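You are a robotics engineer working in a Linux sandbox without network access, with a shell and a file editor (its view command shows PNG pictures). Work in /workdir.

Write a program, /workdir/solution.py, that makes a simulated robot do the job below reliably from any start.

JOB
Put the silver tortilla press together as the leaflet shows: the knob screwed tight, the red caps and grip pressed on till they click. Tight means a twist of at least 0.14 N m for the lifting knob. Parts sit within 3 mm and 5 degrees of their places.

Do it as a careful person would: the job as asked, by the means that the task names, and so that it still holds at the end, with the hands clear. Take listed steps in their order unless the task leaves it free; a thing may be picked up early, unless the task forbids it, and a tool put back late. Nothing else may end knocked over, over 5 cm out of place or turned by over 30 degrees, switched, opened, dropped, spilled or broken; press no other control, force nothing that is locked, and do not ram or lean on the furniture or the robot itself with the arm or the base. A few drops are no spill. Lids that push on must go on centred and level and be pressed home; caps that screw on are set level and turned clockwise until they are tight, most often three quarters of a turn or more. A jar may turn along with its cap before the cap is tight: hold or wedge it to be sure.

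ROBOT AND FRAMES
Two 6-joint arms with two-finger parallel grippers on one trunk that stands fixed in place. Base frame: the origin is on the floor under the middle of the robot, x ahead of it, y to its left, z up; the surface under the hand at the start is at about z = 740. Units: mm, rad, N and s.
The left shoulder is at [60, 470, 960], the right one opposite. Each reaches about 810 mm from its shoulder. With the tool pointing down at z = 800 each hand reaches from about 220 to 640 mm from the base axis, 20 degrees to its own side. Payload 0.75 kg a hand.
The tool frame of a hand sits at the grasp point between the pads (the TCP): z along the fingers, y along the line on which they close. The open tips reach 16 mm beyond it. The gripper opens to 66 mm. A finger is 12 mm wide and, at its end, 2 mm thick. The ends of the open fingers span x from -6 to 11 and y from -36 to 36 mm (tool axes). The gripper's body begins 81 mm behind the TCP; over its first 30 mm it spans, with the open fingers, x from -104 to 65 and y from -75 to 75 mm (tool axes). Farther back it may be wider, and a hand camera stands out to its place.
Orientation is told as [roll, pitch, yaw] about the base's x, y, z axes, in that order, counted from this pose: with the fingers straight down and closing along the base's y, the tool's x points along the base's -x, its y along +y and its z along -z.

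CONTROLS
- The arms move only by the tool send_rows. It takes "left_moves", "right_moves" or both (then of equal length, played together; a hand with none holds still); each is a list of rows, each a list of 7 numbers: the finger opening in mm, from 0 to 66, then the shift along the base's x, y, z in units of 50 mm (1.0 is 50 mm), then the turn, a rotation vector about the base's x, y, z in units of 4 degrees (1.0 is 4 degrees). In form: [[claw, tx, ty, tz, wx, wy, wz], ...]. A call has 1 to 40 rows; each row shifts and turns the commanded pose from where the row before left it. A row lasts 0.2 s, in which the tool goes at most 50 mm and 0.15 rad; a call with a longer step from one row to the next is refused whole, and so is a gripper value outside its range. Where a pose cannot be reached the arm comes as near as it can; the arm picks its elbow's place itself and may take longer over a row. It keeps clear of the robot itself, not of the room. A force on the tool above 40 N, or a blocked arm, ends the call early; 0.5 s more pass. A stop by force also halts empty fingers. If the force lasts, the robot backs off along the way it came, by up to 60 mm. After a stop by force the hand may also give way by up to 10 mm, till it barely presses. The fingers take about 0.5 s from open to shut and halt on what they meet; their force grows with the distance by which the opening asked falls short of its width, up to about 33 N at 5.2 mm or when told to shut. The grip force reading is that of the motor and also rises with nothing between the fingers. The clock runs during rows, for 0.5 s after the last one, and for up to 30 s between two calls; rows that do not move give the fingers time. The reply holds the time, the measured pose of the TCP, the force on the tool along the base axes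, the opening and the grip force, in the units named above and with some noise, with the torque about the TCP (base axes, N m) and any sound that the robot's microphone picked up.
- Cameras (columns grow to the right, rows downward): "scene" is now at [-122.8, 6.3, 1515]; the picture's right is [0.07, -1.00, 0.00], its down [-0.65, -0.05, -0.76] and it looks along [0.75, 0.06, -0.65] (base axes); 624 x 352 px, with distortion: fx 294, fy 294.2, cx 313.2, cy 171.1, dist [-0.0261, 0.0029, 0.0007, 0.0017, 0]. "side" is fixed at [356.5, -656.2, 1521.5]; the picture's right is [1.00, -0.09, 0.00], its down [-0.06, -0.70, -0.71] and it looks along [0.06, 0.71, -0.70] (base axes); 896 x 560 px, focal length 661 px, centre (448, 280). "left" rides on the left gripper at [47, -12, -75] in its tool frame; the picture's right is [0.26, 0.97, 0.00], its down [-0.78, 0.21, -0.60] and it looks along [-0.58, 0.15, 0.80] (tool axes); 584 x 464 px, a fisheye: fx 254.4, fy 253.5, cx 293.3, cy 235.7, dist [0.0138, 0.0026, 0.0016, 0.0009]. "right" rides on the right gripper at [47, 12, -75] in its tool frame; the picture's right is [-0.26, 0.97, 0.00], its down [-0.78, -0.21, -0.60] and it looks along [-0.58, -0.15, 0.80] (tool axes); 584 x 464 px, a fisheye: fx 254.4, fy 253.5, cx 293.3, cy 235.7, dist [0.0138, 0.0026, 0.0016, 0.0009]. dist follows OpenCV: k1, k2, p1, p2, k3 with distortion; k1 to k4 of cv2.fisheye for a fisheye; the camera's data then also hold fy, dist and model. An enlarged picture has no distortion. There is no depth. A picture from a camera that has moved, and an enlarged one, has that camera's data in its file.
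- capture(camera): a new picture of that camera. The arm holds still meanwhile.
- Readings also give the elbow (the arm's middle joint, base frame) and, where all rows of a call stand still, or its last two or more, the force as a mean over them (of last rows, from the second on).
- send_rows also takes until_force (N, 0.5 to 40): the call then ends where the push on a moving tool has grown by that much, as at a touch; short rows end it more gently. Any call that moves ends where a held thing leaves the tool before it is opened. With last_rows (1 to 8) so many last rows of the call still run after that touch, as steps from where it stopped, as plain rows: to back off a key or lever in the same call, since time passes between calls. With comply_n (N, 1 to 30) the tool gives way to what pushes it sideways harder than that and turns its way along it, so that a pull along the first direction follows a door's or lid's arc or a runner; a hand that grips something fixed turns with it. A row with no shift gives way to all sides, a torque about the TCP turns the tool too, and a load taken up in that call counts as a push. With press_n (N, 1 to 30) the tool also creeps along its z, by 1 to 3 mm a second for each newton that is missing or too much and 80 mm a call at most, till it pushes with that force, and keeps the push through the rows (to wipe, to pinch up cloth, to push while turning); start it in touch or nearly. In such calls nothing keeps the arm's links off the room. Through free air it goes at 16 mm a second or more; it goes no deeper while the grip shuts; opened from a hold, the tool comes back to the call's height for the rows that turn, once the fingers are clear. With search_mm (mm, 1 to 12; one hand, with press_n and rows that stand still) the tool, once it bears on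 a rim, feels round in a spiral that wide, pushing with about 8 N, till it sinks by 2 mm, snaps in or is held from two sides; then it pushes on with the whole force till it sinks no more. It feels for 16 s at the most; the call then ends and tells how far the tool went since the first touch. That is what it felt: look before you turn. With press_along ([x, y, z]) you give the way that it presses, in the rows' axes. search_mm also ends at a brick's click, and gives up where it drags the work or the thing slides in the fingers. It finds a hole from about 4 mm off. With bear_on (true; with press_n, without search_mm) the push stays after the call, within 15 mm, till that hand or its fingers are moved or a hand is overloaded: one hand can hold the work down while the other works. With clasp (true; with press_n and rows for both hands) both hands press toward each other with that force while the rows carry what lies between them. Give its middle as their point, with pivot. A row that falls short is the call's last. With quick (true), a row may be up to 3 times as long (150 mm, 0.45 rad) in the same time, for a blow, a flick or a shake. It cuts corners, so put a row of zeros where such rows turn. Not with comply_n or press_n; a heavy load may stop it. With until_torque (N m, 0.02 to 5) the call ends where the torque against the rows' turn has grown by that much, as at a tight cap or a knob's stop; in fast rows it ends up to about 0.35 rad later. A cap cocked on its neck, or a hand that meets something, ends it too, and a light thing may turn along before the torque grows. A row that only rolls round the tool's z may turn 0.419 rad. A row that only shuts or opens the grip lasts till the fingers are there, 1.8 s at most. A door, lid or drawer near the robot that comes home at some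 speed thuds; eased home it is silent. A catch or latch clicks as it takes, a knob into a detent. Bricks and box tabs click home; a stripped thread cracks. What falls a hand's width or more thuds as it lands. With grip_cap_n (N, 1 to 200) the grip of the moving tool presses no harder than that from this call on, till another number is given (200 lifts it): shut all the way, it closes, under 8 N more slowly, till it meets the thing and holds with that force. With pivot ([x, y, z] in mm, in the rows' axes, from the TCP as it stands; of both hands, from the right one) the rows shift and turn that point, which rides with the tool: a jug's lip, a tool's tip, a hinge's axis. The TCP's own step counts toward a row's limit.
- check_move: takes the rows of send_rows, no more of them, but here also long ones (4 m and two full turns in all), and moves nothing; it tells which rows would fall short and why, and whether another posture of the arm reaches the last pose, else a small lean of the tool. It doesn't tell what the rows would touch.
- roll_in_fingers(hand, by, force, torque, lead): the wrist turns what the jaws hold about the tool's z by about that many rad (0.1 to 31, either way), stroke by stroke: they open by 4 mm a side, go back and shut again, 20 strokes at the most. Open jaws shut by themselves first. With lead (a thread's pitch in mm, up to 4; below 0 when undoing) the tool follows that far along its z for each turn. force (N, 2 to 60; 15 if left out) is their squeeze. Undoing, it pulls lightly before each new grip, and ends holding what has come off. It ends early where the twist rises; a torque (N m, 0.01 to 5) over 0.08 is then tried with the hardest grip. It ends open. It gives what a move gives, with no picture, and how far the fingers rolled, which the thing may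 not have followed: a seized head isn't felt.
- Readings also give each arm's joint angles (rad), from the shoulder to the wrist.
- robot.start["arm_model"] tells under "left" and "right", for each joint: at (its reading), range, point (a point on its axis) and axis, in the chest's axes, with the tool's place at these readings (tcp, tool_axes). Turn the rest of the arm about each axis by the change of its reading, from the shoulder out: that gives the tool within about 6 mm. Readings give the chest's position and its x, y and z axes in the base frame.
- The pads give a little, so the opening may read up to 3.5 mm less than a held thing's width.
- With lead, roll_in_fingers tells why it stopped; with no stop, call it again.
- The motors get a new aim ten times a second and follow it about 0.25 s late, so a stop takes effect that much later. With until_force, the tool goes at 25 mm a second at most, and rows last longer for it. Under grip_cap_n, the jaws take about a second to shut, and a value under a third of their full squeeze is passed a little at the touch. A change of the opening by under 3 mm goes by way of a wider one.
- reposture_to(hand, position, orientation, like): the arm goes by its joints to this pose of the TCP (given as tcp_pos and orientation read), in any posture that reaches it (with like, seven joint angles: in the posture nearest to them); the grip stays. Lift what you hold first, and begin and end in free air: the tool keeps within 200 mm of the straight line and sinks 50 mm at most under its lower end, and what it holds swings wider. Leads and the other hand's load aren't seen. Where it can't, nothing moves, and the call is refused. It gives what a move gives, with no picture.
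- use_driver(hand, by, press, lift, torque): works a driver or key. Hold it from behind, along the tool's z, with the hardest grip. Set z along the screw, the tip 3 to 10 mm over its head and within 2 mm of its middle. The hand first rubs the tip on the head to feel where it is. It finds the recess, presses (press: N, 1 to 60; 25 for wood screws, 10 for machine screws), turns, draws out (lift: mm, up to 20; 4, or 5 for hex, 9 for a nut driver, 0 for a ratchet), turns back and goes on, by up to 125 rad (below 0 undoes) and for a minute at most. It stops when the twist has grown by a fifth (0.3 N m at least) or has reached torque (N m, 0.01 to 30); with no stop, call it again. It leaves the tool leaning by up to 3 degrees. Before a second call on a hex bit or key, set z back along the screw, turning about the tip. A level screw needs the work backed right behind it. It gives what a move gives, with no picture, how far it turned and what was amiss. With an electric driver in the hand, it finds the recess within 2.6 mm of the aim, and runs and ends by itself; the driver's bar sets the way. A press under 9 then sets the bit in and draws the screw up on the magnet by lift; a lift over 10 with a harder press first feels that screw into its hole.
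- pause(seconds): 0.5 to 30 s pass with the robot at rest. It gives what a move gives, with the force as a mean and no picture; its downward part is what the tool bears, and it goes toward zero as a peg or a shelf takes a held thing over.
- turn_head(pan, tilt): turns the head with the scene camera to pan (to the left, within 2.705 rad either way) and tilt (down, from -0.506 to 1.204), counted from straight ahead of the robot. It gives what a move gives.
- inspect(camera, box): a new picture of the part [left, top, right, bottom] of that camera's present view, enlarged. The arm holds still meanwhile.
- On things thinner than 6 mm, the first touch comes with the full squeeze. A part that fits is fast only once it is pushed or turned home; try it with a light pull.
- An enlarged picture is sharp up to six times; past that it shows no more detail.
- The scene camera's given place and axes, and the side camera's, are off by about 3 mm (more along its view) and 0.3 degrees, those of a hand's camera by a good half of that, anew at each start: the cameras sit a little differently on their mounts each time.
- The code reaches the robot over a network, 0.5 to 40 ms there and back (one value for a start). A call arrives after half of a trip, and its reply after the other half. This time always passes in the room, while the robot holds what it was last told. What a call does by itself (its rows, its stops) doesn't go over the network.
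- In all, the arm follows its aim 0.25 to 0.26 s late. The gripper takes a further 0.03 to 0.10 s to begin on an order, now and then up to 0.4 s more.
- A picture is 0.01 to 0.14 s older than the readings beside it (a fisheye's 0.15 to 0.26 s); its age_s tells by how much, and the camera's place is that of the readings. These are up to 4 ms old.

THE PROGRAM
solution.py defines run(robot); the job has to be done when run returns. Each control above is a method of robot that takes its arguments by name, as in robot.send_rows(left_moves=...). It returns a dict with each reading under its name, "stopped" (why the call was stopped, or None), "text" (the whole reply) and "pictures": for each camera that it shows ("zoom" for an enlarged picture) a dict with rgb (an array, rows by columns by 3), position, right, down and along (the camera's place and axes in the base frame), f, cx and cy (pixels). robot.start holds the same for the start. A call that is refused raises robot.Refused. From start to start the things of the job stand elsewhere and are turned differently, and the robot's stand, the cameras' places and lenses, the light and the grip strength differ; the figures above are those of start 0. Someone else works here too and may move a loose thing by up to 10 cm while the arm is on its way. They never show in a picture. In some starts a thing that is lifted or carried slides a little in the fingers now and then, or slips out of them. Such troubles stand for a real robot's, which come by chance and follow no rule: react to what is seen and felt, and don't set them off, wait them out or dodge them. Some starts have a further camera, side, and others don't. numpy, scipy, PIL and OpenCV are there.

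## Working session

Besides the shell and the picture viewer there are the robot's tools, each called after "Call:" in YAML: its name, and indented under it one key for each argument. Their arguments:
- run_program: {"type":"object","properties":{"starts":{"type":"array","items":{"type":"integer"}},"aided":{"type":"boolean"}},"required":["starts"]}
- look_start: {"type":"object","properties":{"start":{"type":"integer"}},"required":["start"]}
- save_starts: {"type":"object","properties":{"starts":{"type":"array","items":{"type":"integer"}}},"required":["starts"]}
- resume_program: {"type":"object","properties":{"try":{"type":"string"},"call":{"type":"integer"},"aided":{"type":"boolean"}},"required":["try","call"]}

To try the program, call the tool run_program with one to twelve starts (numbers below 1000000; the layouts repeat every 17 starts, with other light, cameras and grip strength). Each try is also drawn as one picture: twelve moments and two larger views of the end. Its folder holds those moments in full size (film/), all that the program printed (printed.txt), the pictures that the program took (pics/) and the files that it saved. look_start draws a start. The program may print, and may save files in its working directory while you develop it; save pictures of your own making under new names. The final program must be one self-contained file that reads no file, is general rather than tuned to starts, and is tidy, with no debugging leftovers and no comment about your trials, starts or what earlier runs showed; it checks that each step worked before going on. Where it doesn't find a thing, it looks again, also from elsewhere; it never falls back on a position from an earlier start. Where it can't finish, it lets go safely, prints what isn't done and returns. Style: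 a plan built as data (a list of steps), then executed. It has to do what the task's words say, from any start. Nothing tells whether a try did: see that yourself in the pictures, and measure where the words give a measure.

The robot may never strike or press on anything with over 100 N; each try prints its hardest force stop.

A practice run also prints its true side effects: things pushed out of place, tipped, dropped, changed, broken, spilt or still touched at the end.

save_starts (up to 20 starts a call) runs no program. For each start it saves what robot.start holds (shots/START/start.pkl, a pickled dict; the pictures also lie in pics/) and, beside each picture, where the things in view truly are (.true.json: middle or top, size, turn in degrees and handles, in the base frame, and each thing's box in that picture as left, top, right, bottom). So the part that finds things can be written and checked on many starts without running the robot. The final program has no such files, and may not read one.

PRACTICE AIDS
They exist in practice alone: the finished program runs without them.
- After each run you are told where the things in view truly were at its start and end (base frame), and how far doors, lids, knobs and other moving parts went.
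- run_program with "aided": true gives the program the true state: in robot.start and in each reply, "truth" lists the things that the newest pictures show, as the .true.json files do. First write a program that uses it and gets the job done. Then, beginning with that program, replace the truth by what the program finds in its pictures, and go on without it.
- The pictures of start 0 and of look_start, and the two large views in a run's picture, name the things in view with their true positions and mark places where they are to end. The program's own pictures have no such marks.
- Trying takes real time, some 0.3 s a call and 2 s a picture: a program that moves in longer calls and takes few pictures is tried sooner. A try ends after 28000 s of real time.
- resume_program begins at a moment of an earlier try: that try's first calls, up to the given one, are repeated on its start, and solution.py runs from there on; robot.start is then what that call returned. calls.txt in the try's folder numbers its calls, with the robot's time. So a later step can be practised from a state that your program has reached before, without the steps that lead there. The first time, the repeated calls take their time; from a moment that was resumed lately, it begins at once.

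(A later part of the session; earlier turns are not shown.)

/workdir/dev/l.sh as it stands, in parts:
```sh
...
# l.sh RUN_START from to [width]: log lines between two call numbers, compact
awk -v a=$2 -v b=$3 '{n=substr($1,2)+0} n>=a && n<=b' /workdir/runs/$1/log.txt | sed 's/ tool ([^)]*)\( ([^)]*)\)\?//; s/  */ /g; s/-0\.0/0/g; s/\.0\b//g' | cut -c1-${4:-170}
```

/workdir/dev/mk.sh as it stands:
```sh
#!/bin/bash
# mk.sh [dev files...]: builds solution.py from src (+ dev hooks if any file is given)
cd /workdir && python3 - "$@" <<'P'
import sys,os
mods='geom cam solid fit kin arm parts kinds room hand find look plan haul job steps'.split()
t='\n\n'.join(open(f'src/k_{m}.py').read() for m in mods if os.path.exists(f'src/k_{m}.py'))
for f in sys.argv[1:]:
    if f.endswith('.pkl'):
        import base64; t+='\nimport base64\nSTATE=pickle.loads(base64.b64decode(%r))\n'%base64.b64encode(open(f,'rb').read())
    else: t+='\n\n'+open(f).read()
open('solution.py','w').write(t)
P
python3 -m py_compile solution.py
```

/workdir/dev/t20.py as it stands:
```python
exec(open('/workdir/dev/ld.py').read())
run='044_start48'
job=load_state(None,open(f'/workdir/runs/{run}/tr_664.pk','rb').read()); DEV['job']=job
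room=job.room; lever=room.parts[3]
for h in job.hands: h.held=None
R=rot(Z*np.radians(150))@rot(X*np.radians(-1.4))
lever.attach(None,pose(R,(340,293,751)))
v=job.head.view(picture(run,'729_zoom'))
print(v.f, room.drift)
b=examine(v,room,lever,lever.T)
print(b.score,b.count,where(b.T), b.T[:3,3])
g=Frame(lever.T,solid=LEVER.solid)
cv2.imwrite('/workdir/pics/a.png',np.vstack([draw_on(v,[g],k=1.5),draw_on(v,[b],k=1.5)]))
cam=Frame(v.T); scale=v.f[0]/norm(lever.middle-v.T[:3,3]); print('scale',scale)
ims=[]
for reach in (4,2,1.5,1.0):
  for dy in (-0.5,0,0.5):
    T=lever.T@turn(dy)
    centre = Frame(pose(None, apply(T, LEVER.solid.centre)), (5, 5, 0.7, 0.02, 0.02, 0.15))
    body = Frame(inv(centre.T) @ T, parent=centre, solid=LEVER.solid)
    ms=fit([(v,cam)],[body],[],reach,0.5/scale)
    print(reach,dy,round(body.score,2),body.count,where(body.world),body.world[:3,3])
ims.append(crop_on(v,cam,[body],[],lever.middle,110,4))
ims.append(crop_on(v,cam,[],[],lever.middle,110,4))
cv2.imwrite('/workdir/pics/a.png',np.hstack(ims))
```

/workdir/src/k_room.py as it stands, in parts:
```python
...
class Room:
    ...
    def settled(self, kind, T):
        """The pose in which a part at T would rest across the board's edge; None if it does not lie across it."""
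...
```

View /workdir/pics/a.png

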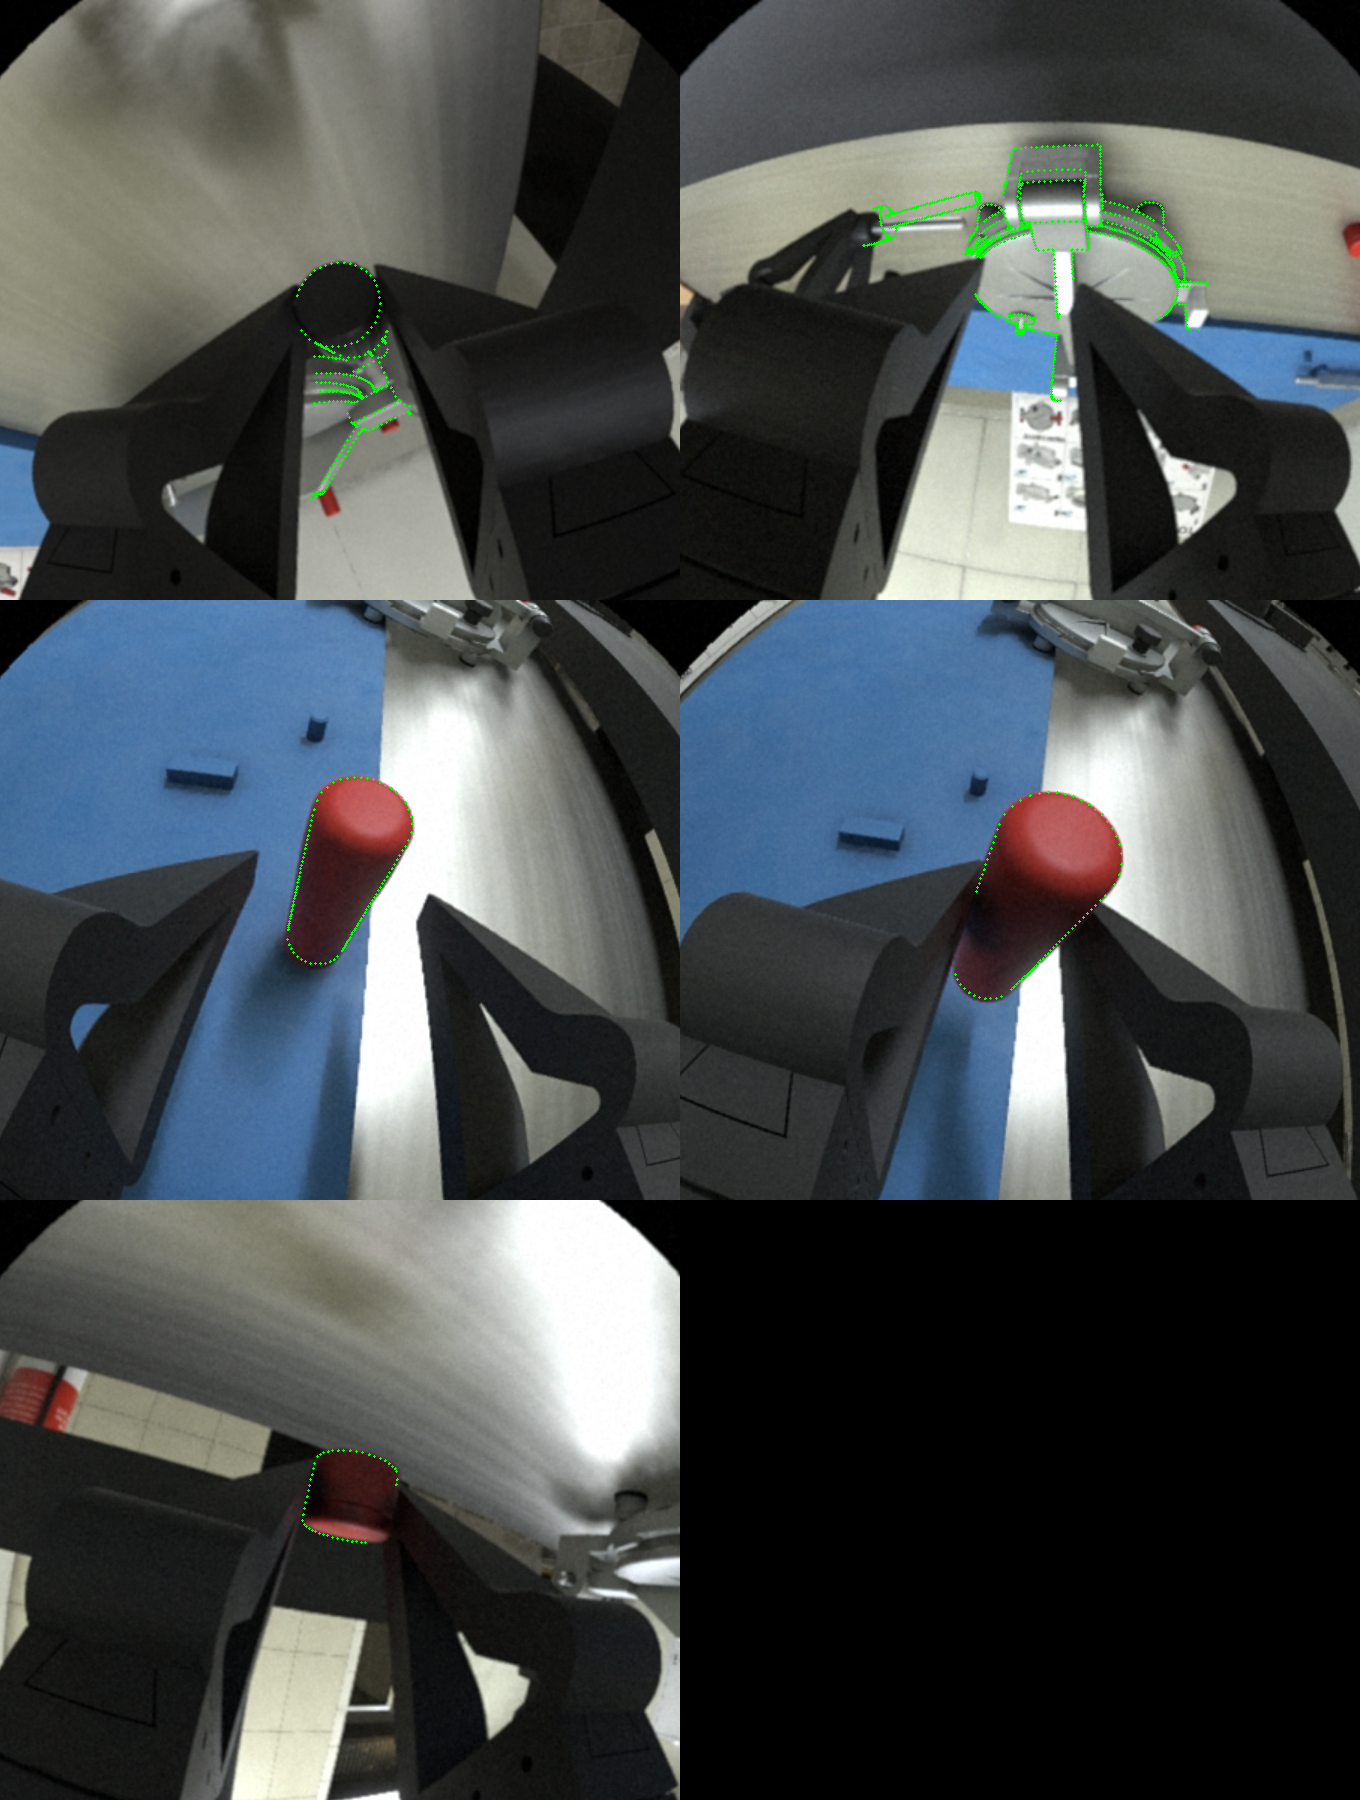

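```bash
cd /workdir && python dev/t20.py | head -3; dev/mk.sh dev/hook.py && python dev/fake.py 3 | cut -c1-200 && cp -r src old/src_045
```

```text
[1103.2 1103.2] [-1.3  0.1  0. ]
0.43015629231987135 233.10000000000002 (341,294,749 y148 t1) [341.3 293.6 749.2]
scale 1.2455339203145006
The tortilla press is put together.
== 3: cpu 44 sim 702 looks 145  | R cap(416,-180,13) s-40 c0.4 ->(294,145,-75) | R upper(633,-147,-89) s40 c3.1 drag(439,-67,-64) ->(369,-316,-150) | L base(620,96,91) s0 c1.9 | L lower(694,337,-89) s
```

Call:
run_program:
  starts: [52,53,55,56,57,58,59,60,61,63,65,66]

```text
start 52: the program ran to its end; ended at 1411 s after 1021 calls; force stops 0; side effects: none; picture: runs/045_start52/film.png
truly, at the start (base frame, mm): press base middle [572.0, 160.0, 798.0], turned -90.0 degrees; lower press plate middle [640.0, 357.0, 766.0], turned -176.0 degrees; upper press plate middle [588.0, -55.0, 772.0], turned -90.0 degrees; press lever middle [497.0, 426.0, 770.0], turned -180.0 degrees; pivot pin middle [447.0, -190.0, 792.0], turned -90.0 degrees; pivot pin middle [507.0, -190.0, 792.0], turned -90.0 degrees; pin cap middle [385.0, -120.0, 749.0], turned 111.0 degrees; pin cap middle [541.0, -270.0, 749.0], turned -171.0 degrees; lever grip middle [370.0, 168.0, 779.0], turned 34.0 degrees; lifting knob middle [385.0, 42.0, 753.0], turned 104.0 degrees; red salsa jar middle [452.0, -335.0, 776.0], turned -100.0 degrees; blue parts board middle [572.0, 160.0, 768.0], turned -90.0 degrees
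truly, at the end (base frame, mm): press base middle [372.0, -37.0, 793.0], turned -90.0 degrees; lower press plate middle [372.0, -37.0, 787.0], turned 89.0 degrees; upper press plate middle [391.0, -36.0, 801.0], turned -91.0 degrees; press lever middle [354.0, -36.0, 825.0], turned -90.0 degrees; pivot pin middle [481.0, -34.0, 802.0], turned -1.0 degrees; pivot pin middle [259.0, -32.0, 814.0], turned 0.0 degrees; pin cap middle [259.0, -69.0, 814.0], turned 0.0 degrees; pin cap middle [481.0, -71.0, 802.0], turned 179.0 degrees; lever grip middle [463.0, -37.0, 836.0], turned -90.0 degrees; lifting knob middle [336.0, 11.0, 799.0], turned 109.0 degrees; green salsa jar middle [472.0, -425.0, 776.0], turned -98.0 degrees; brown carton left wall middle [297.0, -615.0, 748.0], turned to 2.0 degrees (shut 90.0, open 0.0); brown carton left bottom flap middle [212.0, -615.0, 748.0], turned to 0.0 degrees (shut 90.0, open 0.0); red salsa jar middle [452.0, -335.0, 776.0], turned -100.0 degrees; masa flour box middle [492.0, -530.0, 777.0], turned -7.0 degrees; brown carton left top flap middle [382.0, -615.0, 748.0], turned to 0.0 degrees (shut 90.0, open 0.0)
truly, parts that move: brown carton left wall turns from 90 (shut) to 0 (open) degrees: 2 at the start, 2 to 2 on the way, 2 at the end; brown carton left bottom flap turns from 90 (shut) to 0 (open) degrees: 0 at the start, 0 to 0 on the way, 0 at the end; brown carton left top flap turns from 90 (shut) to 0 (open) degrees: 0 at the start, 0 to 0 on the way, 0 at the end; brown carton front top flap turns from 90 (shut) to 0 (open) degrees: 0 at the start, 0 to 0 on the way, 0 at the end
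[105] the cap is not where it should be
[150] the cap lies another way round
DONE real 2722

start 53: the program ran to its end; ended at 1343 s after 1163 calls; force stops 0; side effects: none; picture: runs/045_start53/film.png
truly, at the start (base frame, mm): press base middle [572.0, 160.0, 798.0], turned -90.0 degrees; lower press plate middle [627.0, 462.0, 766.0], turned -81.0 degrees; upper press plate middle [639.0, -44.0, 772.0], turned -94.0 degrees; press lever middle [497.0, 426.0, 770.0], turned 180.0 degrees; pivot pin middle [447.0, -190.0, 792.0], turned -90.0 degrees; pivot pin middle [507.0, -190.0, 792.0], turned -90.0 degrees; pin cap middle [447.0, -266.0, 749.0], turned -148.0 degrees; pin cap middle [481.0, -24.0, 761.0], turned -51.0 degrees; lever grip middle [624.0, 295.0, 791.0], turned 78.0 degrees; lifting knob middle [347.0, 116.0, 753.0], turned -7.0 degrees; red salsa jar middle [452.0, -335.0, 776.0], turned -100.0 degrees; blue parts board middle [572.0, 160.0, 768.0], turned -90.0 degrees; green salsa jar middle [472.0, -425.0, 776.0], turned -98.0 degrees; masa flour box middle [492.0, -530.0, 777.0], turned -7.0 degrees
truly, at the end (base frame, mm): press base middle [325.0, -41.0, 786.0], turned -91.0 degrees; lower press plate middle [325.0, -42.0, 780.0], turned -91.0 degrees; upper press plate middle [346.0, -41.0, 792.0], turned -92.0 degrees; press lever middle [497.0, 425.0, 770.0], turned -180.0 degrees; pivot pin middle [435.0, -39.0, 784.0], turned -3.0 degrees; pivot pin middle [301.0, 223.0, 748.0], turned -32.0 degrees; pin cap middle [447.0, -266.0, 749.0], turned -148.0 degrees; pin cap middle [425.0, -78.0, 763.0], turned 5.0 degrees; lever grip middle [595.0, 253.0, 764.0], turned 145.0 degrees; lifting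 knob middle [354.0, 205.0, 753.0], turned 0.0 degrees; red salsa jar middle [452.0, -335.0, 776.0], turned -100.0 degrees; blue parts board middle [572.0, 160.0, 768.0], turned -90.0 degrees; green salsa jar middle [472.0, -425.0, 776.0], turned -98.0 degrees; masa flour box middle [492.0, -530.0, 777.0], turned -7.0 degrees
truly, parts that move: brown carton left wall turns from 90 (shut) to 0 (open) degrees: 2 at the start, 2 to 2 on the way, 2 at the end; brown carton left bottom flap turns from 90 (shut) to 0 (open) degrees: 0 at the start, 0 to 0 on the way, 0 at the end; brown carton left top flap turns from 90 (shut) to 0 (open) degrees: 0 at the start, 0 to 0 on the way, 0 at the end
[534] the cap is not where it should be
[764] the cap does not slide home
[934] the cap does not slide home
[1014] the right fingers shut to 0 mm, not 22
[1127] the cap is not where it should be
[1141] the cap lies another way round
[1163] the cap is not where it should be
gave up at press a cap on the hinge pin

start 55: the program ran to its end; ended at 1181 s after 433 calls; force stops 0; side effects: none; picture: runs/045_start55/film.png
truly, at the start (base frame, mm): press base middle [348.0, 203.0, 793.0], turned 160.0 degrees; lower press plate middle [644.0, 455.0, 766.0], turned -107.0 degrees; upper press plate middle [588.0, -105.0, 772.0], turned -90.0 degrees; press lever middle [497.0, 376.0, 770.0], turned 180.0 degrees; pivot pin middle [447.0, -240.0, 792.0], turned -90.0 degrees; pivot pin middle [507.0, -240.0, 792.0], turned -90.0 degrees; pin cap middle [494.0, -322.0, 749.0], turned -168.0 degrees; pin cap middle [459.0, -84.0, 761.0], turned -70.0 degrees; lever grip middle [420.0, 387.0, 791.0], turned -102.0 degrees; lifting knob middle [374.0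, -251.0, 753.0], turned 172.0 degrees; red salsa jar middle [452.0, -385.0, 776.0], turned -100.0 degrees; blue parts board middle [572.0, 110.0, 768.0], turned -90.0 degrees; green salsa jar middle [472.0, -475.0, 776.0], turned -98.0 degrees
truly, at the end (base frame, mm): press base middle [348.0, 203.0, 793.0], turned 160.0 degrees; lower press plate middle [644.0, 455.0, 766.0], turned -107.0 degrees; upper press plate middle [588.0, -105.0, 772.0], turned -90.0 degrees; press lever middle [497.0, 376.0, 770.0], turned 180.0 degrees; pivot pin middle [447.0, -240.0, 792.0], turned -90.0 degrees; pivot pin middle [507.0, -240.0, 792.0], turned -90.0 degrees; pin cap middle [494.0, -322.0, 749.0], turned -168.0 degrees; pin cap middle [459.0, -84.0, 761.0], turned -70.0 degrees; lever grip middle [420.0, 387.0, 791.0], turned -102.0 degrees; lifting knob middle [374.0, -251.0, 753.0], turned 172.0 degrees; red salsa jar middle [452.0, -385.0, 776.0], turned -100.0 degrees; green salsa jar middle [472.0, -475.0, 776.0], turned -98.0 degrees; brown carton left wall middle [297.0, -665.0, 748.0], turned to 2.0 degrees (shut 90.0, open 0.0); brown carton left bottom flap middle [212.0, -665.0, 748.0], turned to 0.0 degrees (shut 90.0, open 0.0); masa flour box middle [492.0, -580.0, 777.0], turned -7.0 degrees; brown carton left top flap middle [382.0, -665.0, 748.0], turned to 0.0 degrees (shut 90.0, open 0.0)
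truly, parts that move: brown carton left wall turns from 90 (shut) to 0 (open) degrees: 2 at the start, 2 to 2 on the way, 2 at the end; brown carton left bottom flap turns from 90 (shut) to 0 (open) degrees: 0 at the start, 0 to 0 on the way, 0 at the end; brown carton left top flap turns from 90 (shut) to 0 (open) degrees: 0 at the start, 0 to 0 on the way, 0 at the end; brown carton front top flap turns from 90 (shut) to 0 (open) degrees: 0 at the start, 0 to 0 on the way, 0 at the end
[62] the upper plate is nowhere to be seen
[127] the upper plate is nowhere to be seen
[191] the upper plate is nowhere to be seen
[253] the upper plate is nowhere to be seen
[313] the upper plate is nowhere to be seen
[373] the upper plate is nowhere to be seen
[433] the upper plate is nowhere to be seen
gave up at set the base where both hands reach it

start 56: the program ran to its end; ended at 1269 s after 914 calls; force stops 0; side effects: none; picture: runs/045_start56/film.png
truly, at the start (base frame, mm): press base middle [606.0, 156.0, 798.0], turned -91.0 degrees; lower press plate middle [632.0, 375.0, 766.0], turned -90.0 degrees; upper press plate middle [540.0, -110.0, 772.0], turned -84.0 degrees; press lever middle [497.0, 376.0, 770.0], turned -180.0 degrees; pivot pin middle [447.0, -240.0, 792.0], turned -90.0 degrees; pivot pin middle [507.0, -240.0, 792.0], turned -90.0 degrees; pin cap middle [344.0, -131.0, 749.0], turned -165.0 degrees; pin cap middle [494.0, -304.0, 749.0], turned -117.0 degrees; lever grip middle [367.0, 180.0, 752.0], turned -92.0 degrees; lifting knob middle [549.0, -313.0, 753.0], turned -60.0 degrees; red salsa jar middle [452.0, -385.0, 776.0], turned -100.0 degrees; blue parts board middle [572.0, 110.0, 768.0], turned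 -90.0 degrees; green salsa jar middle [472.0, -475.0, 776.0], turned -98.0 degrees
truly, at the end (base frame, mm): press base middle [328.0, -45.0, 786.0], turned -91.0 degrees; lower press plate middle [327.0, -47.0, 780.0], turned -90.0 degrees; upper press plate middle [348.0, -45.0, 792.0], turned -92.0 degrees; press lever middle [313.0, -44.0, 820.0], turned -91.0 degrees; pivot pin middle [438.0, -44.0, 783.0], turned 179.0 degrees; pivot pin middle [218.0, -39.0, 820.0], turned 180.0 degrees; pin cap middle [437.0, -81.0, 783.0], turned -1.0 degrees; pin cap middle [218.0, -76.0, 820.0], turned -1.0 degrees; lever grip middle [423.0, -47.0, 820.0], turned 89.0 degrees; lifting knob middle [294.0, 4.0, 797.0], turned 10.0 degrees; red salsa jar middle [452.0, -385.0, 776.0], turned -100.0 degrees; green salsa jar middle [472.0, -475.0, 776.0], turned -98.0 degrees; brown carton left wall middle [297.0, -665.0, 748.0], turned to 2.0 degrees (shut 90.0, open 0.0); brown carton left bottom flap middle [212.0, -665.0, 748.0], turned to 0.0 degrees (shut 90.0, open 0.0); masa flour box middle [492.0, -580.0, 777.0], turned -7.0 degrees; brown carton left top flap middle [382.0, -665.0, 748.0], turned to 0.0 degrees (shut 90.0, open 0.0)
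truly, parts that move: brown carton left wall turns from 90 (shut) to 0 (open) degrees: 2 at the start, 2 to 2 on the way, 2 at the end; brown carton left bottom flap turns from 90 (shut) to 0 (open) degrees: 0 at the start, 0 to 0 on the way, 0 at the end; brown carton left top flap turns from 90 (shut) to 0 (open) degrees: 0 at the start, 0 to 0 on the way, 0 at the end; brown carton front top flap turns from 90 (shut) to 0 (open) degrees: 0 at the start, 0 to 0 on the way, 0 at the end
[105] the pin is not where it should be
[739] no hand can put the cap in its place
DONE real 2568

start 57: the program ran to its end; ended at 1509 s after 1087 calls; force stops 0; side effects: tp cap0 is still touched; picture: runs/045_start57/film.png
truly, at the start (base frame, mm): press base middle [440.0, 99.0, 793.0], turned 84.0 degrees; lower press plate middle [635.0, 326.0, 766.0], turned -91.0 degrees; upper press plate middle [581.0, -153.0, 772.0], turned -91.0 degrees; press lever middle [500.0, 329.0, 770.0], turned 179.0 degrees; pivot pin middle [438.0, -285.0, 792.0], turned -91.0 degrees; pivot pin middle [498.0, -286.0, 792.0], turned -91.0 degrees; pin cap middle [463.0, -342.0, 749.0], turned 141.0 degrees; pin cap middle [543.0, -365.0, 749.0], turned -88.0 degrees; lever grip middle [451.0, 256.0, 791.0], turned -87.0 degrees; lifting knob middle [402.0, -128.0, 765.0], turned -178.0 degrees; blue parts board middle [570.0, 62.0, 768.0], turned -91.0 degrees; red salsa jar middle [452.0, -435.0, 776.0], turned -100.0 degrees; green salsa jar middle [472.0, -525.0, 776.0], turned -98.0 degrees
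truly, at the end (base frame, mm): press base middle [398.0, -57.0, 793.0], turned 91.0 degrees; lower press plate middle [398.0, -56.0, 787.0], turned -88.0 degrees; upper press plate middle [377.0, -57.0, 796.0], turned 91.0 degrees; press lever middle [409.0, -55.0, 828.0], turned 91.0 degrees; pivot pin middle [289.0, -64.0, 778.0], turned -179.0 degrees; pivot pin middle [503.0, -59.0, 838.0], turned -179.0 degrees; pin cap middle [35.0, -1.0, 844.0], turned -178.0 degrees; pin cap middle [288.0, -27.0, 778.0], turned 1.0 degrees; lever grip middle [392.0, 278.0, 760.0], turned -111.0 degrees; lifting knob middle [433.0, -103.0, 807.0], turned 36.0 degrees; blue parts board middle [570.0, 62.0, 768.0], turned -91.0 degrees
truly, parts that move: brown carton left wall turns from 90 (shut) to 0 (open) degrees: 2 at the start, 2 to 2 on the way, 2 at the end; brown carton left bottom flap turns from 90 (shut) to 0 (open) degrees: 0 at the start, 0 to 0 on the way, 0 at the end; brown carton left top flap turns from 90 (shut) to 0 (open) degrees: 0 at the start, 0 to 0 on the way, 0 at the end; brown carton front top flap turns from 90 (shut) to 0 (open) degrees: 0 at the start, 0 to 0 on the way, 0 at the end
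[63] the left hand fell short (stopped in row 5 (left hand): the held thing left the 
[166] the right hand fell short (stopped in row 5 (right hand): the arm was blocked; t
[392] the upper plate has slid too far in the fingers
[552] the left hand fell short (stopped in row 23 (left hand): the held thing left the
[981] the cap is not where it should be
[1034] the cap is not where it should be
[1087] the cap is not where it should be
gave up at press a cap on the lever pin

start 58: the program ran to its end; ended at 1472 s after 999 calls; force stops 0; side effects: none; picture: runs/045_start58/film.png
truly, at the start (base frame, mm): press base middle [488.0, 266.0, 798.0], turned -82.0 degrees; lower press plate middle [636.0, 554.0, 766.0], turned -10.0 degrees; upper press plate middle [587.0, 45.0, 772.0], turned -90.0 degrees; press lever middle [497.0, 526.0, 770.0], turned -180.0 degrees; pivot pin middle [447.0, -90.0, 792.0], turned -90.0 degrees; pivot pin middle [507.0, -90.0, 792.0], turned -90.0 degrees; pin cap middle [694.0, 180.0, 761.0], turned 173.0 degrees; pin cap middle [431.0, -174.0, 749.0], turned -136.0 degrees; lever grip middle [722.0, 289.0, 791.0], turned -85.0 degrees; lifting knob middle [379.0, -30.0, 753.0], turned 122.0 degrees; red salsa jar middle [452.0, -235.0, 776.0], turned -100.0 degrees; green salsa jar middle [472.0, -325.0, 776.0], turned -98.0 degrees; blue parts board middle [572.0, 260.0, 768.0], turned -90.0 degrees
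truly, at the end (base frame, mm): press base middle [395.0, 82.0, 793.0], turned 92.0 degrees; lower press plate middle [395.0, 81.0, 787.0], turned -88.0 degrees; upper press plate middle [373.0, 82.0, 796.0], turned 93.0 degrees; press lever middle [405.0, 82.0, 828.0], turned 92.0 degrees; pivot pin middle [286.0, 74.0, 778.0], turned -178.0 degrees; pivot pin middle [500.0, 82.0, 838.0], turned -2.0 degrees; pin cap middle [284.0, 111.0, 779.0], turned 2.0 degrees; pin cap middle [499.0, 119.0, 838.0], turned 2.0 degrees; lever grip middle [297.0, 79.0, 816.0], turned 98.0 degrees; lifting knob middle [430.0, 37.0, 807.0], turned 116.0 degrees; brown carton left wall middle [297.0, -515.0, 748.0], turned to 2.0 degrees (shut 90.0, open 0.0); brown carton left bottom flap middle [212.0, -515.0, 748.0], turned to 0.0 degrees (shut 90.0, open 0.0); brown carton middle [297.0, -545.0, 742.0], turned -90.0 degrees; brown carton front bottom flap middle [208.0, -545.0, 742.0], turned to 0.0 degrees (shut 90.0, open 0.0); brown carton left top flap middle [382.0, -515.0, 748.0], turned to 0.0 degrees (shut 90.0, open 0.0); brown carton front top flap middle [386.0, -545.0, 742.0], turned to 0.0 degrees (shut 90.0, open 0.0)
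truly, parts that move: brown carton left wall turns from 90 (shut) to 0 (open) degrees: 2 at the start, 2 to 2 on the way, 2 at the end; brown carton left bottom flap turns from 90 (shut) to 0 (open) degrees: 0 at the start, 0 to 0 on the way, 0 at the end; brown carton front bottom flap turns from 90 (shut) to 0 (open) degrees: 0 at the start, 0 to 0 on the way, 0 at the end; brown carton left top flap turns from 90 (shut) to 0 (open) degrees: 0 at the start, 0 to 0 on the way, 0 at the end; brown carton front top flap turns from 90 (shut) to 0 (open) degrees: 0 at the start, 0 to 0 on the way, 0 at the end
[57] the grip is not where it should be
[152] the knob is not where it should be
DONE real 2961

start 59: the program ran to its end; ended at 1595 s after 1093 calls; force stops 0; side effects: none; picture: runs/045_start59/film.png
truly, at the start (base frame, mm): press base middle [496.0, 255.0, 798.0], turned 88.0 degrees; lower press plate middle [632.0, 525.0, 766.0], turned -90.0 degrees; upper press plate middle [617.0, 25.0, 772.0], turned 178.0 degrees; press lever middle [497.0, 526.0, 770.0], turned -180.0 degrees; pivot pin middle [447.0, -90.0, 792.0], turned -90.0 degrees; pivot pin middle [507.0, -90.0, 792.0], turned -90.0 degrees; pin cap middle [422.0, -165.0, 749.0], turned -21.0 degrees; pin cap middle [371.0, 20.0, 749.0], turned -36.0 degrees; lever grip middle [367.0, 109.0, 752.0], turned 92.0 degrees; lifting knob middle [654.0, -163.0, 753.0], turned -45.0 degrees; red salsa jar middle [452.0, -235.0, 776.0], turned -100.0 degrees; green salsa jar middle [472.0, -325.0, 776.0], turned -98.0 degrees; blue parts board middle [572.0, 260.0, 768.0], turned -90.0 degrees; masa flour box middle [492.0, -430.0, 777.0], turned -7.0 degrees
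truly, at the end (base frame, mm): press base middle [383.0, 83.0, 793.0], turned 89.0 degrees; lower press plate middle [383.0, 83.0, 787.0], turned -92.0 degrees; upper press plate middle [361.0, 84.0, 796.0], turned 89.0 degrees; press lever middle [394.0, 82.0, 828.0], turned 89.0 degrees; pivot pin middle [274.0, 81.0, 778.0], turned 179.0 degrees; pivot pin middle [489.0, 78.0, 838.0], turned 179.0 degrees; pin cap middle [489.0, 115.0, 838.0], turned 179.0 degrees; pin cap middle [274.0, 118.0, 778.0], turned -1.0 degrees; lever grip middle [285.0, 84.0, 816.0], turned -98.0 degrees; lifting knob middle [416.0, 36.0, 807.0], turned 25.0 degrees; brown carton left wall middle [297.0, -515.0, 748.0], turned to 2.0 degrees (shut 90.0, open 0.0); brown carton left bottom flap middle [212.0, -515.0, 748.0], turned to 0.0 degrees (shut 90.0, open 0.0); brown carton middle [297.0, -545.0, 742.0], turned -90.0 degrees; brown carton left top flap middle [382.0, -515.0, 748.0], turned to 0.0 degrees (shut 90.0, open 0.0); brown carton front bottom flap middle [208.0, -545.0, 742.0], turned to 0.0 degrees (shut 90.0, open 0.0); brown carton front top flap middle [386.0, -545.0, 742.0], turned to 0.0 degrees (shut 90.0, open 0.0)
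truly, parts that move: brown carton left wall turns from 90 (shut) to 0 (open) degrees: 2 at the start, 2 to 2 on the way, 2 at the end; brown carton left bottom flap turns from 90 (shut) to 0 (open) degrees: 0 at the start, 0 to 0 on the way, 0 at the end; brown carton left top flap turns from 90 (shut) to 0 (open) degrees: 0 at the start, 0 to 0 on the way, 0 at the end; brown carton front bottom flap turns from 90 (shut) to 0 (open) degrees: 0 at the start, 0 to 0 on the way, 0 at the end; brown carton front top flap turns from 90 (shut) to 0 (open) degrees: 0 at the start, 0 to 0 on the way, 0 at the end
[70] the left hand fell short (stopped in row 12 (left hand): the held thing left the
[169] the cap is not where it should be
[619] the right fingers shut to 0 mm, not 30
DONE real 3081

start 60: the program ran to its end; ended at 1096 s after 758 calls; force stops 0; side effects: tp knob is still touched; picture: runs/045_start60/film.png
truly, at the start (base frame, mm): press base middle [572.0, 210.0, 798.0], turned -90.0 degrees; lower press plate middle [647.0, 507.0, 766.0], turned 92.0 degrees; upper press plate middle [588.0, -5.0, 772.0], turned -90.0 degrees; press lever middle [497.0, 476.0, 770.0], turned -180.0 degrees; pivot pin middle [447.0, -140.0, 792.0], turned -90.0 degrees; pivot pin middle [507.0, -140.0, 792.0], turned -90.0 degrees; pin cap middle [394.0, -181.0, 749.0], turned 134.0 degrees; pin cap middle [375.0, -33.0, 749.0], turned 74.0 degrees; lever grip middle [366.0, 131.0, 779.0], turned -29.0 degrees; lifting knob middle [339.0, -127.0, 753.0], turned -104.0 degrees; red salsa jar middle [452.0, -285.0, 776.0], turned -100.0 degrees; green salsa jar middle [472.0, -375.0, 776.0], turned -98.0 degrees; blue parts board middle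 [572.0, 210.0, 768.0], turned -90.0 degrees
truly, at the end (base frame, mm): press base middle [358.0, 74.0, 793.0], turned -93.0 degrees; lower press plate middle [359.0, 73.0, 787.0], turned 87.0 degrees; upper press plate middle [378.0, 73.0, 801.0], turned -92.0 degrees; press lever middle [497.0, 475.0, 770.0], turned -180.0 degrees; pivot pin middle [447.0, -140.0, 792.0], turned -90.0 degrees; pivot pin middle [468.0, 73.0, 802.0], turned 178.0 degrees; pin cap middle [394.0, -181.0, 749.0], turned 134.0 degrees; pin cap middle [466.0, 36.0, 802.0], turned 178.0 degrees; lever grip middle [360.0, 330.0, 752.0], turned 0.0 degrees; lifting knob middle [327.0, -156.0, 767.0], turned -68.0 degrees; red salsa jar middle [452.0, -285.0, 776.0], turned -100.0 degrees; green salsa jar middle [472.0, -375.0, 776.0], turned -98.0 degrees; masa flour box middle [492.0, -480.0, 777.0], turned -7.0 degrees; brown carton left wall middle [297.0, -565.0, 748.0], turned to 2.0 degrees (shut 90.0, open 0.0); brown carton left top flap middle [382.0, -565.0, 748.0], turned to 0.0 degrees (shut 90.0, open 0.0); brown carton left bottom flap middle [212.0, -565.0, 748.0], turned to 0.0 degrees (shut 90.0, open 0.0)
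truly, parts that move: brown carton left wall turns from 90 (shut) to 0 (open) degrees: 2 at the start, 2 to 2 on the way, 2 at the end; brown carton left bottom flap turns from 90 (shut) to 0 (open) degrees: 0 at the start, 0 to 0 on the way, 0 at the end; brown carton left top flap turns from 90 (shut) to 0 (open) degrees: 0 at the start, 0 to 0 on the way, 0 at the end; brown carton front bottom flap turns from 90 (shut) to 0 (open) degrees: 0 at the start, 0 to 0 on the way, 0 at the end
[49] the base cannot be brought to where both hands reach it
[91] the base cannot be brought to where both hands reach it
[133] the base cannot be brought to where both hands reach it
[178] the base cannot be brought to where both hands reach it
[278] the cap is not where it should be
[380] the upper plate is not where it should be
[758] the right hand cannot follow a straight way
gave up at set the knob on its stud

start 61: the program ran to its end; ended at 1449 s after 1022 calls; force stops 1, the hardest at 40 N; side effects: kit verde tipped; kit verde was pushed out of place; tp pin0 is still touched; tp cap0 is still touched; picture: runs/045_start61/film.png
truly, at the start (base frame, mm): press base middle [572.0, 160.0, 798.0], turned -90.0 degrees; lower press plate middle [639.0, 491.0, 766.0], turned 83.0 degrees; upper press plate middle [627.0, -112.0, 772.0], turned 2.0 degrees; press lever middle [497.0, 426.0, 770.0], turned 180.0 degrees; pivot pin middle [447.0, -190.0, 792.0], turned -90.0 degrees; pivot pin middle [507.0, -190.0, 792.0], turned -90.0 degrees; pin cap middle [363.0, -85.0, 749.0], turned -49.0 degrees; pin cap middle [581.0, -245.0, 749.0], turned -10.0 degrees; lever grip middle [375.0, 374.0, 779.0], turned -101.0 degrees; lifting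 knob middle [477.0, 25.0, 765.0], turned 35.0 degrees; blue parts board middle [572.0, 160.0, 768.0], turned -90.0 degrees; red salsa jar middle [452.0, -335.0, 776.0], turned -100.0 degrees
truly, at the end (base frame, mm): press base middle [339.0, -21.0, 793.0], turned -90.0 degrees; lower press plate middle [340.0, -21.0, 787.0], turned -90.0 degrees; upper press plate middle [358.0, -21.0, 801.0], turned -90.0 degrees; press lever middle [319.0, -21.0, 825.0], turned -90.0 degrees; pivot pin middle [226.0, -17.0, 814.0], turned -1.0 degrees; pivot pin middle [448.0, -18.0, 802.0], turned 180.0 degrees; pin cap middle [222.0, -100.0, 812.0], turned -107.0 degrees; pin cap middle [448.0, -55.0, 802.0], turned 180.0 degrees; lever grip middle [375.0, 374.0, 779.0], turned -101.0 degrees; lifting knob middle [303.0, 26.0, 800.0], turned 130.0 degrees; red salsa jar middle [447.0, -326.0, 776.0], turned -97.0 degrees; blue parts board middle [536.0, 171.0, 768.0], turned -95.0 degrees; green salsa jar middle [478.0, -440.0, 767.0], turned -5.0 degrees
truly, parts that move: brown carton left wall turns from 90 (shut) to 0 (open) degrees: 2 at the start, 2 to 2 on the way, 2 at the end; brown carton left bottom flap turns from 90 (shut) to 0 (open) degrees: 0 at the start, 0 to 0 on the way, 0 at the end; brown carton left top flap turns from 90 (shut) to 0 (open) degrees: 0 at the start, 0 to 0 on the way, 0 at the end; brown carton front top flap turns from 90 (shut) to 0 (open) degrees: 0 at the start, 0 to 0 on the way, 0 at the end
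[95] the cap is not where it should be
[207] the pin is not where it should be
[873] the cap is not where it should be
[882] the cap is not where it should be
[898] the cap is not where it should be
[975] the cap is not where it should be
[1022] the cap is not where it should be
gave up at press a cap on the lever pin

start 63: the program ran to its end; ended at 1826 s after 1275 calls; force stops 1, the hardest at 40 N; side effects: tp cap1 is still touched; picture: runs/045_start63/film.png
truly, at the start (base frame, mm): press base middle [431.0, 103.0, 793.0], turned -104.0 degrees; lower press plate middle [615.0, 444.0, 766.0], turned 99.0 degrees; upper press plate middle [588.0, -105.0, 772.0], turned -90.0 degrees; press lever middle [497.0, 376.0, 770.0], turned -180.0 degrees; pivot pin middle [447.0, -240.0, 792.0], turned -90.0 degrees; pivot pin middle [507.0, -240.0, 792.0], turned -90.0 degrees; pin cap middle [704.0, -299.0, 749.0], turned 52.0 degrees; pin cap middle [750.0, -262.0, 749.0], turned -86.0 degrees; lever grip middle [376.0, 319.0, 779.0], turned -176.0 degrees; lifting knob middle [414.0, -167.0, 765.0], turned 78.0 degrees; red salsa jar middle [452.0, -385.0, 776.0], turned -100.0 degrees; blue parts board middle [572.0, 110.0, 768.0], turned -90.0 degrees; green salsa jar middle [472.0, -475.0, 776.0], turned -98.0 degrees
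truly, at the end (base frame, mm): press base middle [393.0, 16.0, 793.0], turned -65.0 degrees; lower press plate middle [393.0, 16.0, 787.0], turned 115.0 degrees; upper press plate middle [410.0, 24.0, 801.0], turned -65.0 degrees; press lever middle [377.0, 3.0, 825.0], turned -68.0 degrees; pivot pin middle [310.0, -18.0, 766.0], turned 26.0 degrees; pivot pin middle [490.0, 66.0, 802.0], turned 25.0 degrees; pin cap middle [506.0, 33.0, 802.0], turned 25.0 degrees; pin cap middle [316.0, -93.0, 819.0], turned -155.0 degrees; lever grip middle [376.0, 319.0, 779.0], turned -176.0 degrees; lifting knob middle [339.0, 43.0, 799.0], turned -136.0 degrees; red salsa jar middle [452.0, -385.0, 776.0], turned -100.0 degrees; blue parts board middle [572.0, 110.0, 768.0], turned -90.0 degrees; green salsa jar middle [472.0, -475.0, 776.0], turned -98.0 degrees
truly, parts that move: brown carton left wall turns from 90 (shut) to 0 (open) degrees: 2 at the start, 2 to 2 on the way, 2 at the end; brown carton left bottom flap turns from 90 (shut) to 0 (open) degrees: 0 at the start, 0 to 0 on the way, 0 at the end; brown carton left top flap turns from 90 (shut) to 0 (open) degrees: 0 at the start, 0 to 0 on the way, 0 at the end; brown carton front top flap turns from 90 (shut) to 0 (open) degrees: 0 at the start, 0 to 0 on the way, 0 at the end
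[792] the left fingers shut to 24 mm, not 30
[1074] the pin is not where it should be
[1120] the left fingers shut to 0 mm, not 22
[1158] the pin is not where it should be
[1200] the left fingers shut to 0 mm, not 22
[1240] the pin is not where it should be
[1275] the pin is not where it should be
gave up at press a cap on the lever pin

start 65: the program ran to its end; ended at 1264 s after 912 calls; force stops 0; side effects: none; picture: runs/045_start65/film.png
truly, at the start (base frame, mm): press base middle [572.0, 71.0, 798.0], turned -90.0 degrees; lower press plate middle [631.0, 358.0, 766.0], turned 105.0 degrees; upper press plate middle [587.0, -144.0, 772.0], turned -90.0 degrees; press lever middle [497.0, 337.0, 770.0], turned 180.0 degrees; pivot pin middle [446.0, -278.0, 792.0], turned -90.0 degrees; pivot pin middle [506.0, -279.0, 792.0], turned -90.0 degrees; pin cap middle [434.0, -107.0, 761.0], turned -26.0 degrees; pin cap middle [424.0, -57.0, 761.0], turned 101.0 degrees; lever grip middle [416.0, 350.0, 791.0], turned 16.0 degrees; lifting knob middle [692.0, -329.0, 753.0], turned 151.0 degrees; brown carton left wall middle [297.0, -715.0, 748.0], turned to 2.0 degrees (shut 90.0, open 0.0); brown carton left top flap middle [382.0, -715.0, 748.0], turned to 0.0 degrees (shut 90.0, open 0.0); brown carton middle [297.0, -745.0, 742.0], turned -90.0 degrees; brown carton front top flap middle [386.0, -745.0, 742.0], turned to 0.0 degrees (shut 90.0, open 0.0); brown carton left bottom flap middle [212.0, -715.0, 748.0], turned to 0.0 degrees (shut 90.0, open 0.0); black bean box middle [497.0, -735.0, 772.0], turned -5.0 degrees
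truly, at the end (base frame, mm): press base middle [353.0, -44.0, 793.0], turned -92.0 degrees; lower press plate middle [354.0, -45.0, 787.0], turned 88.0 degrees; upper press plate middle [371.0, -45.0, 800.0], turned -92.0 degrees; press lever middle [497.0, 337.0, 770.0], turned 180.0 degrees; pivot pin middle [328.0, 165.0, 748.0], turned 98.0 degrees; pivot pin middle [350.0, 174.0, 755.0], turned 150.0 degrees; pin cap middle [525.0, -225.0, 761.0], turned -48.0 degrees; pin cap middle [548.0, -67.0, 761.0], turned -128.0 degrees; lever grip middle [416.0, 349.0, 791.0], turned 16.0 degrees; lifting knob middle [692.0, -329.0, 753.0], turned 151.0 degrees; red salsa jar middle [452.0, -435.0, 776.0], turned -100.0 degrees; green salsa jar middle [472.0, -525.0, 776.0], turned -98.0 degrees; masa flour box middle [492.0, -630.0, 777.0], turned -7.0 degrees; brown carton left wall middle [297.0, -715.0, 748.0], turned to 2.0 degrees (shut 90.0, open 0.0); brown carton left bottom flap middle [212.0, -715.0, 748.0], turned to 0.0 degrees (shut 90.0, open 0.0); brown carton left top flap middle [382.0, -715.0, 748.0], turned to 0.0 degrees (shut 90.0, open 0.0)
truly, parts that move: brown carton left wall turns from 90 (shut) to 0 (open) degrees: 2 at the start, 2 to 2 on the way, 2 at the end; brown carton left top flap turns from 90 (shut) to 0 (open) degrees: 0 at the start, 0 to 0 on the way, 0 at the end; brown carton front top flap turns from 90 (shut) to 0 (open) degrees: 0 at the start, 0 to 0 on the way, 0 at the end; brown carton left bottom flap turns from 90 (shut) to 0 (open) degrees: 0 at the start, 0 to 0 on the way, 0 at the end
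[50] the cap lies another way round
[94] the knob is not where it should be
[328] the left hand fell short (stopped in row 5 (left hand): the held thing left the 
[542] the lower plate is no longer in the fingers
[616] the left hand fell short (stopped in row 6 (left hand): the held thing left the 
[832] the left hand cannot follow a straight way
[912] the pin is nowhere to be seen
gave up at push a pin through the hinge

start 66: the program ran to its end; ended at 975 s after 810 calls; force stops 0; side effects: none; picture: runs/045_start66/film.png
truly, at the start (base frame, mm): press base middle [572.0, 160.0, 798.0], turned -90.0 degrees; lower press plate middle [665.0, 450.0, 766.0], turned 90.0 degrees; upper press plate middle [588.0, -55.0, 772.0], turned -90.0 degrees; press lever middle [497.0, 426.0, 770.0], turned -180.0 degrees; pivot pin middle [447.0, -190.0, 792.0], turned -90.0 degrees; pivot pin middle [507.0, -190.0, 792.0], turned -90.0 degrees; pin cap middle [423.0, -85.0, 761.0], turned -23.0 degrees; pin cap middle [723.0, -201.0, 761.0], turned -138.0 degrees; lever grip middle [378.0, 260.0, 779.0], turned 57.0 degrees; lifting knob middle [360.0, -147.0, 753.0], turned -158.0 degrees; blue parts board middle [572.0, 160.0, 768.0], turned -90.0 degrees; red salsa jar middle [452.0, -335.0, 776.0], turned -100.0 degrees; green salsa jar middle [472.0, -425.0, 776.0], turned -98.0 degrees
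truly, at the end (base frame, mm): press base middle [369.0, -51.0, 793.0], turned -92.0 degrees; lower press plate middle [370.0, -52.0, 787.0], turned 88.0 degrees; upper press plate middle [389.0, -51.0, 801.0], turned -92.0 degrees; press lever middle [497.0, 425.0, 770.0], turned -180.0 degrees; pivot pin middle [488.0, 269.0, 760.0], turned -58.0 degrees; pivot pin middle [479.0, -50.0, 802.0], turned -2.0 degrees; pin cap middle [556.0, -55.0, 763.0], turned -98.0 degrees; pin cap middle [723.0, -201.0, 761.0], turned -138.0 degrees; lever grip middle [357.0, 210.0, 752.0], turned 173.0 degrees; lifting knob middle [309.0, 208.0, 753.0], turned 36.0 degrees; blue parts board middle [572.0, 160.0, 768.0], turned -90.0 degrees
truly, parts that move: brown carton left wall turns from 90 (shut) to 0 (open) degrees: 2 at the start, 2 to 2 on the way, 2 at the end; brown carton left bottom flap turns from 90 (shut) to 0 (open) degrees: 0 at the start, 0 to 0 on the way, 0 at the end; brown carton left top flap turns from 90 (shut) to 0 (open) degrees: 0 at the start, 0 to 0 on the way, 0 at the end; brown carton front top flap turns from 90 (shut) to 0 (open) degrees: 0 at the start, 0 to 0 on the way, 0 at the end
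[250] the pin is not where it should be
[450] no hand can pick up the cap
[636] the cap lies another way round
[681] no hand can pick up the cap
[726] no hand can pick up the cap
[768] the cap is not where it should be
[810] the cap is not where it should be
gave up at press a cap on the hinge pin
```

```bash
cd /workdir
for s in 53 55 57 60 61 63 65 66 52 56 58 59; do echo == $s; grep -E 'TROUBLE' runs/045_start$s/log.txt | sed 's/the commanded pose.*one)//; s/fell short (stopped in row//; s/TROUBLE //' | cut -c1-170; done
```

```text
== 53
[534 675/1578] the cap is not where it should be @ press_on bring fetch pick take approach look
[764 904/2054] the cap does not slide home @ press_on insert
[934 1074/2406] the cap does not slide home @ press_on insert
[1014 1169/2567] the right fingers shut to 0 mm, not 22 @ press_on click pinch
[1127 1302/2780] the cap is not where it should be @ press_on confirm look_over look
[1141 1324/2813] the cap lies another way round @ press_on bring fetch clear park picks glance look check_stance
[1163 1343/2848] the cap is not where it should be @ press_on bring fetch clear park picks glance look
== 55
[62 193/808] the upper plate is nowhere to be seen @ survey
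[127 370/1250] the upper plate is nowhere to be seen @ survey
[191 574/1762] the upper plate is nowhere to be seen @ survey
[253 735/2088] the upper plate is nowhere to be seen @ survey
[313 876/2336] the upper plate is nowhere to be seen @ survey
[373 1026/2647] the upper plate is nowhere to be seen @ survey
[433 1181/2915] the upper plate is nowhere to be seen @ survey
== 57
[63 125/576] the left hand  5 (left hand): the held thing left the tool;  @ bring_near park hop put slide carry_out
[166 269/928] the right hand  5 (right hand): the arm was blocked;  @ bring_near park hop put go travel carry_out
[392 551/1528] the upper plate has slid too far in the fingers @ lay_plate bring come_in
[552 763/1891] the left hand  23 (left hand): the held thing left the tool;  @ press_on bring come_in go travel carry_out
[981 1383/2900] the cap is not where it should be @ press_on bring fetch hop pick take approach look
[1034 1447/2990] the cap is not where it should be @ press_on bring fetch clear park picks glance look
[1087 1509/3072] the cap is not where it should be @ press_on bring fetch clear park picks glance look
== 60
[49 95/496] the base cannot be brought to where both hands reach it @ bring_near
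[91 156/735] the base cannot be brought to where both hands reach it @ bring_near
[133 219/913] the base cannot be brought to where both hands reach it @ bring_near
[178 272/1060] the base cannot be brought to where both hands reach it @ bring_near
[278 425/1388] the cap is not where it should be @ bring_near park hop pick take approach look
[380 573/1723] the upper plate is not where it should be @ bring_near park hop pick take approach look
[758 1096/2599] the right hand cannot follow a straight way @ slip_in bring fetch hop put slide
== 61
[95 185/596] the cap is not where it should be @ bring_near park hop pick take approach look
[207 328/894] the pin is not where it should be @ bring_near park hop pick take approach look
[873 1266/2493] the cap is not where it should be @ press_on bring fetch hop pick take approach look
[882 1280/2518] the cap is not where it should be @ press_on bring fetch hop pick take approach look
[898 1296/2565] the cap is not where it should be @ press_on bring fetch hop pick take approach look
[975 1382/2704] the cap is not where it should be @ press_on bring come_in call_other look look
[1022 1449/2808] the cap is not where it should be @ press_on bring come_in call_other look look
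== 63
[792 1133/2290] the left fingers shut to 24 mm, not 30 @ screw_tight pinch
[1074 1500/2883] the pin is not where it should be @ press_on bring come_in call_other back_up take approach look
[1120 1580/2979] the left fingers shut to 0 mm, not 22 @ press_on bring come_in call_other back_up take pinch
[1158 1638/3046] the pin is not where it should be @ press_on bring come_in call_other back_up take approach look
[1200 1708/3120] the left fingers shut to 0 mm, not 22 @ press_on bring come_in call_other back_up take pinch
[1240 1769/3186] the pin is not where it should be @ press_on bring come_in call_other back_up take approach look
[1275 1826/3245] the pin is not where it should be @ press_on bring come_in call_other back_up take approach look
== 65
[50 109/498] the cap lies another way round @ bring_near park hop pick take approach look check_stance
[94 154/638] the knob is not where it should be @ bring_near park picks glance look
[328 454/1204] the left hand  5 (left hand): the held thing left the tool;  @ bring_near haul_base slide carry_out
[542 746/1812] the lower plate is no longer in the fingers @ lay_plate bring fetch pick look
[616 850/2009] the left hand  6 (left hand): the held thing left the tool;  @ lay_plate bring fetch pick slide carry_out
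[832 1123/2474] the left hand cannot follow a straight way @ slip_in insert steer slide
[912 1264/2720] the pin is nowhere to be seen @ survey
== 66
[250 416/1043] the pin is not where it should be @ bring_near park hop pick take approach look
[450 634/1496] no hand can pick up the cap @ bring_near clear park picks
[636 845/1879] the cap lies another way round @ press_on bring fetch hop pick take approach look check_stance
[681 879/1947] no hand can pick up the cap @ press_on bring fetch picks
[726 911/2014] no hand can pick up the cap @ press_on bring fetch picks
[768 942/2077] the cap is not where it should be @ press_on bring fetch hop pick take approach look
[810 975/2145] the cap is not where it should be @ press_on bring fetch hop pick take approach look
== 52
[105 181/618] the cap is not where it should be @ bring_near park hop pick take approach look
[150 226/758] the cap lies another way round @ bring_near park hop pick take approach look check_stance
== 56
[105 182/620] the pin is not where it should be @ bring_near park hop pick take approach look
[739 1044/2183] no hand can put the cap in its place @ press_on bring fetch
== 58
[57 149/599] the grip is not where it should be @ bring_near park hop pick take approach look
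[152 296/975] the knob is not where it should be @ bring_near park hop pick take approach look
== 59
[70 192/732] the left hand  12 (left hand): the held thing left the tool;  @ bring_near park hop put go travel carry_out
[169 316/1011] the cap is not where it should be @ bring_near park hop pick take approach look
[619 869/2061] the right fingers shut to 0 mm, not 30 @ slip_in bring fetch hop pick take pinch
```

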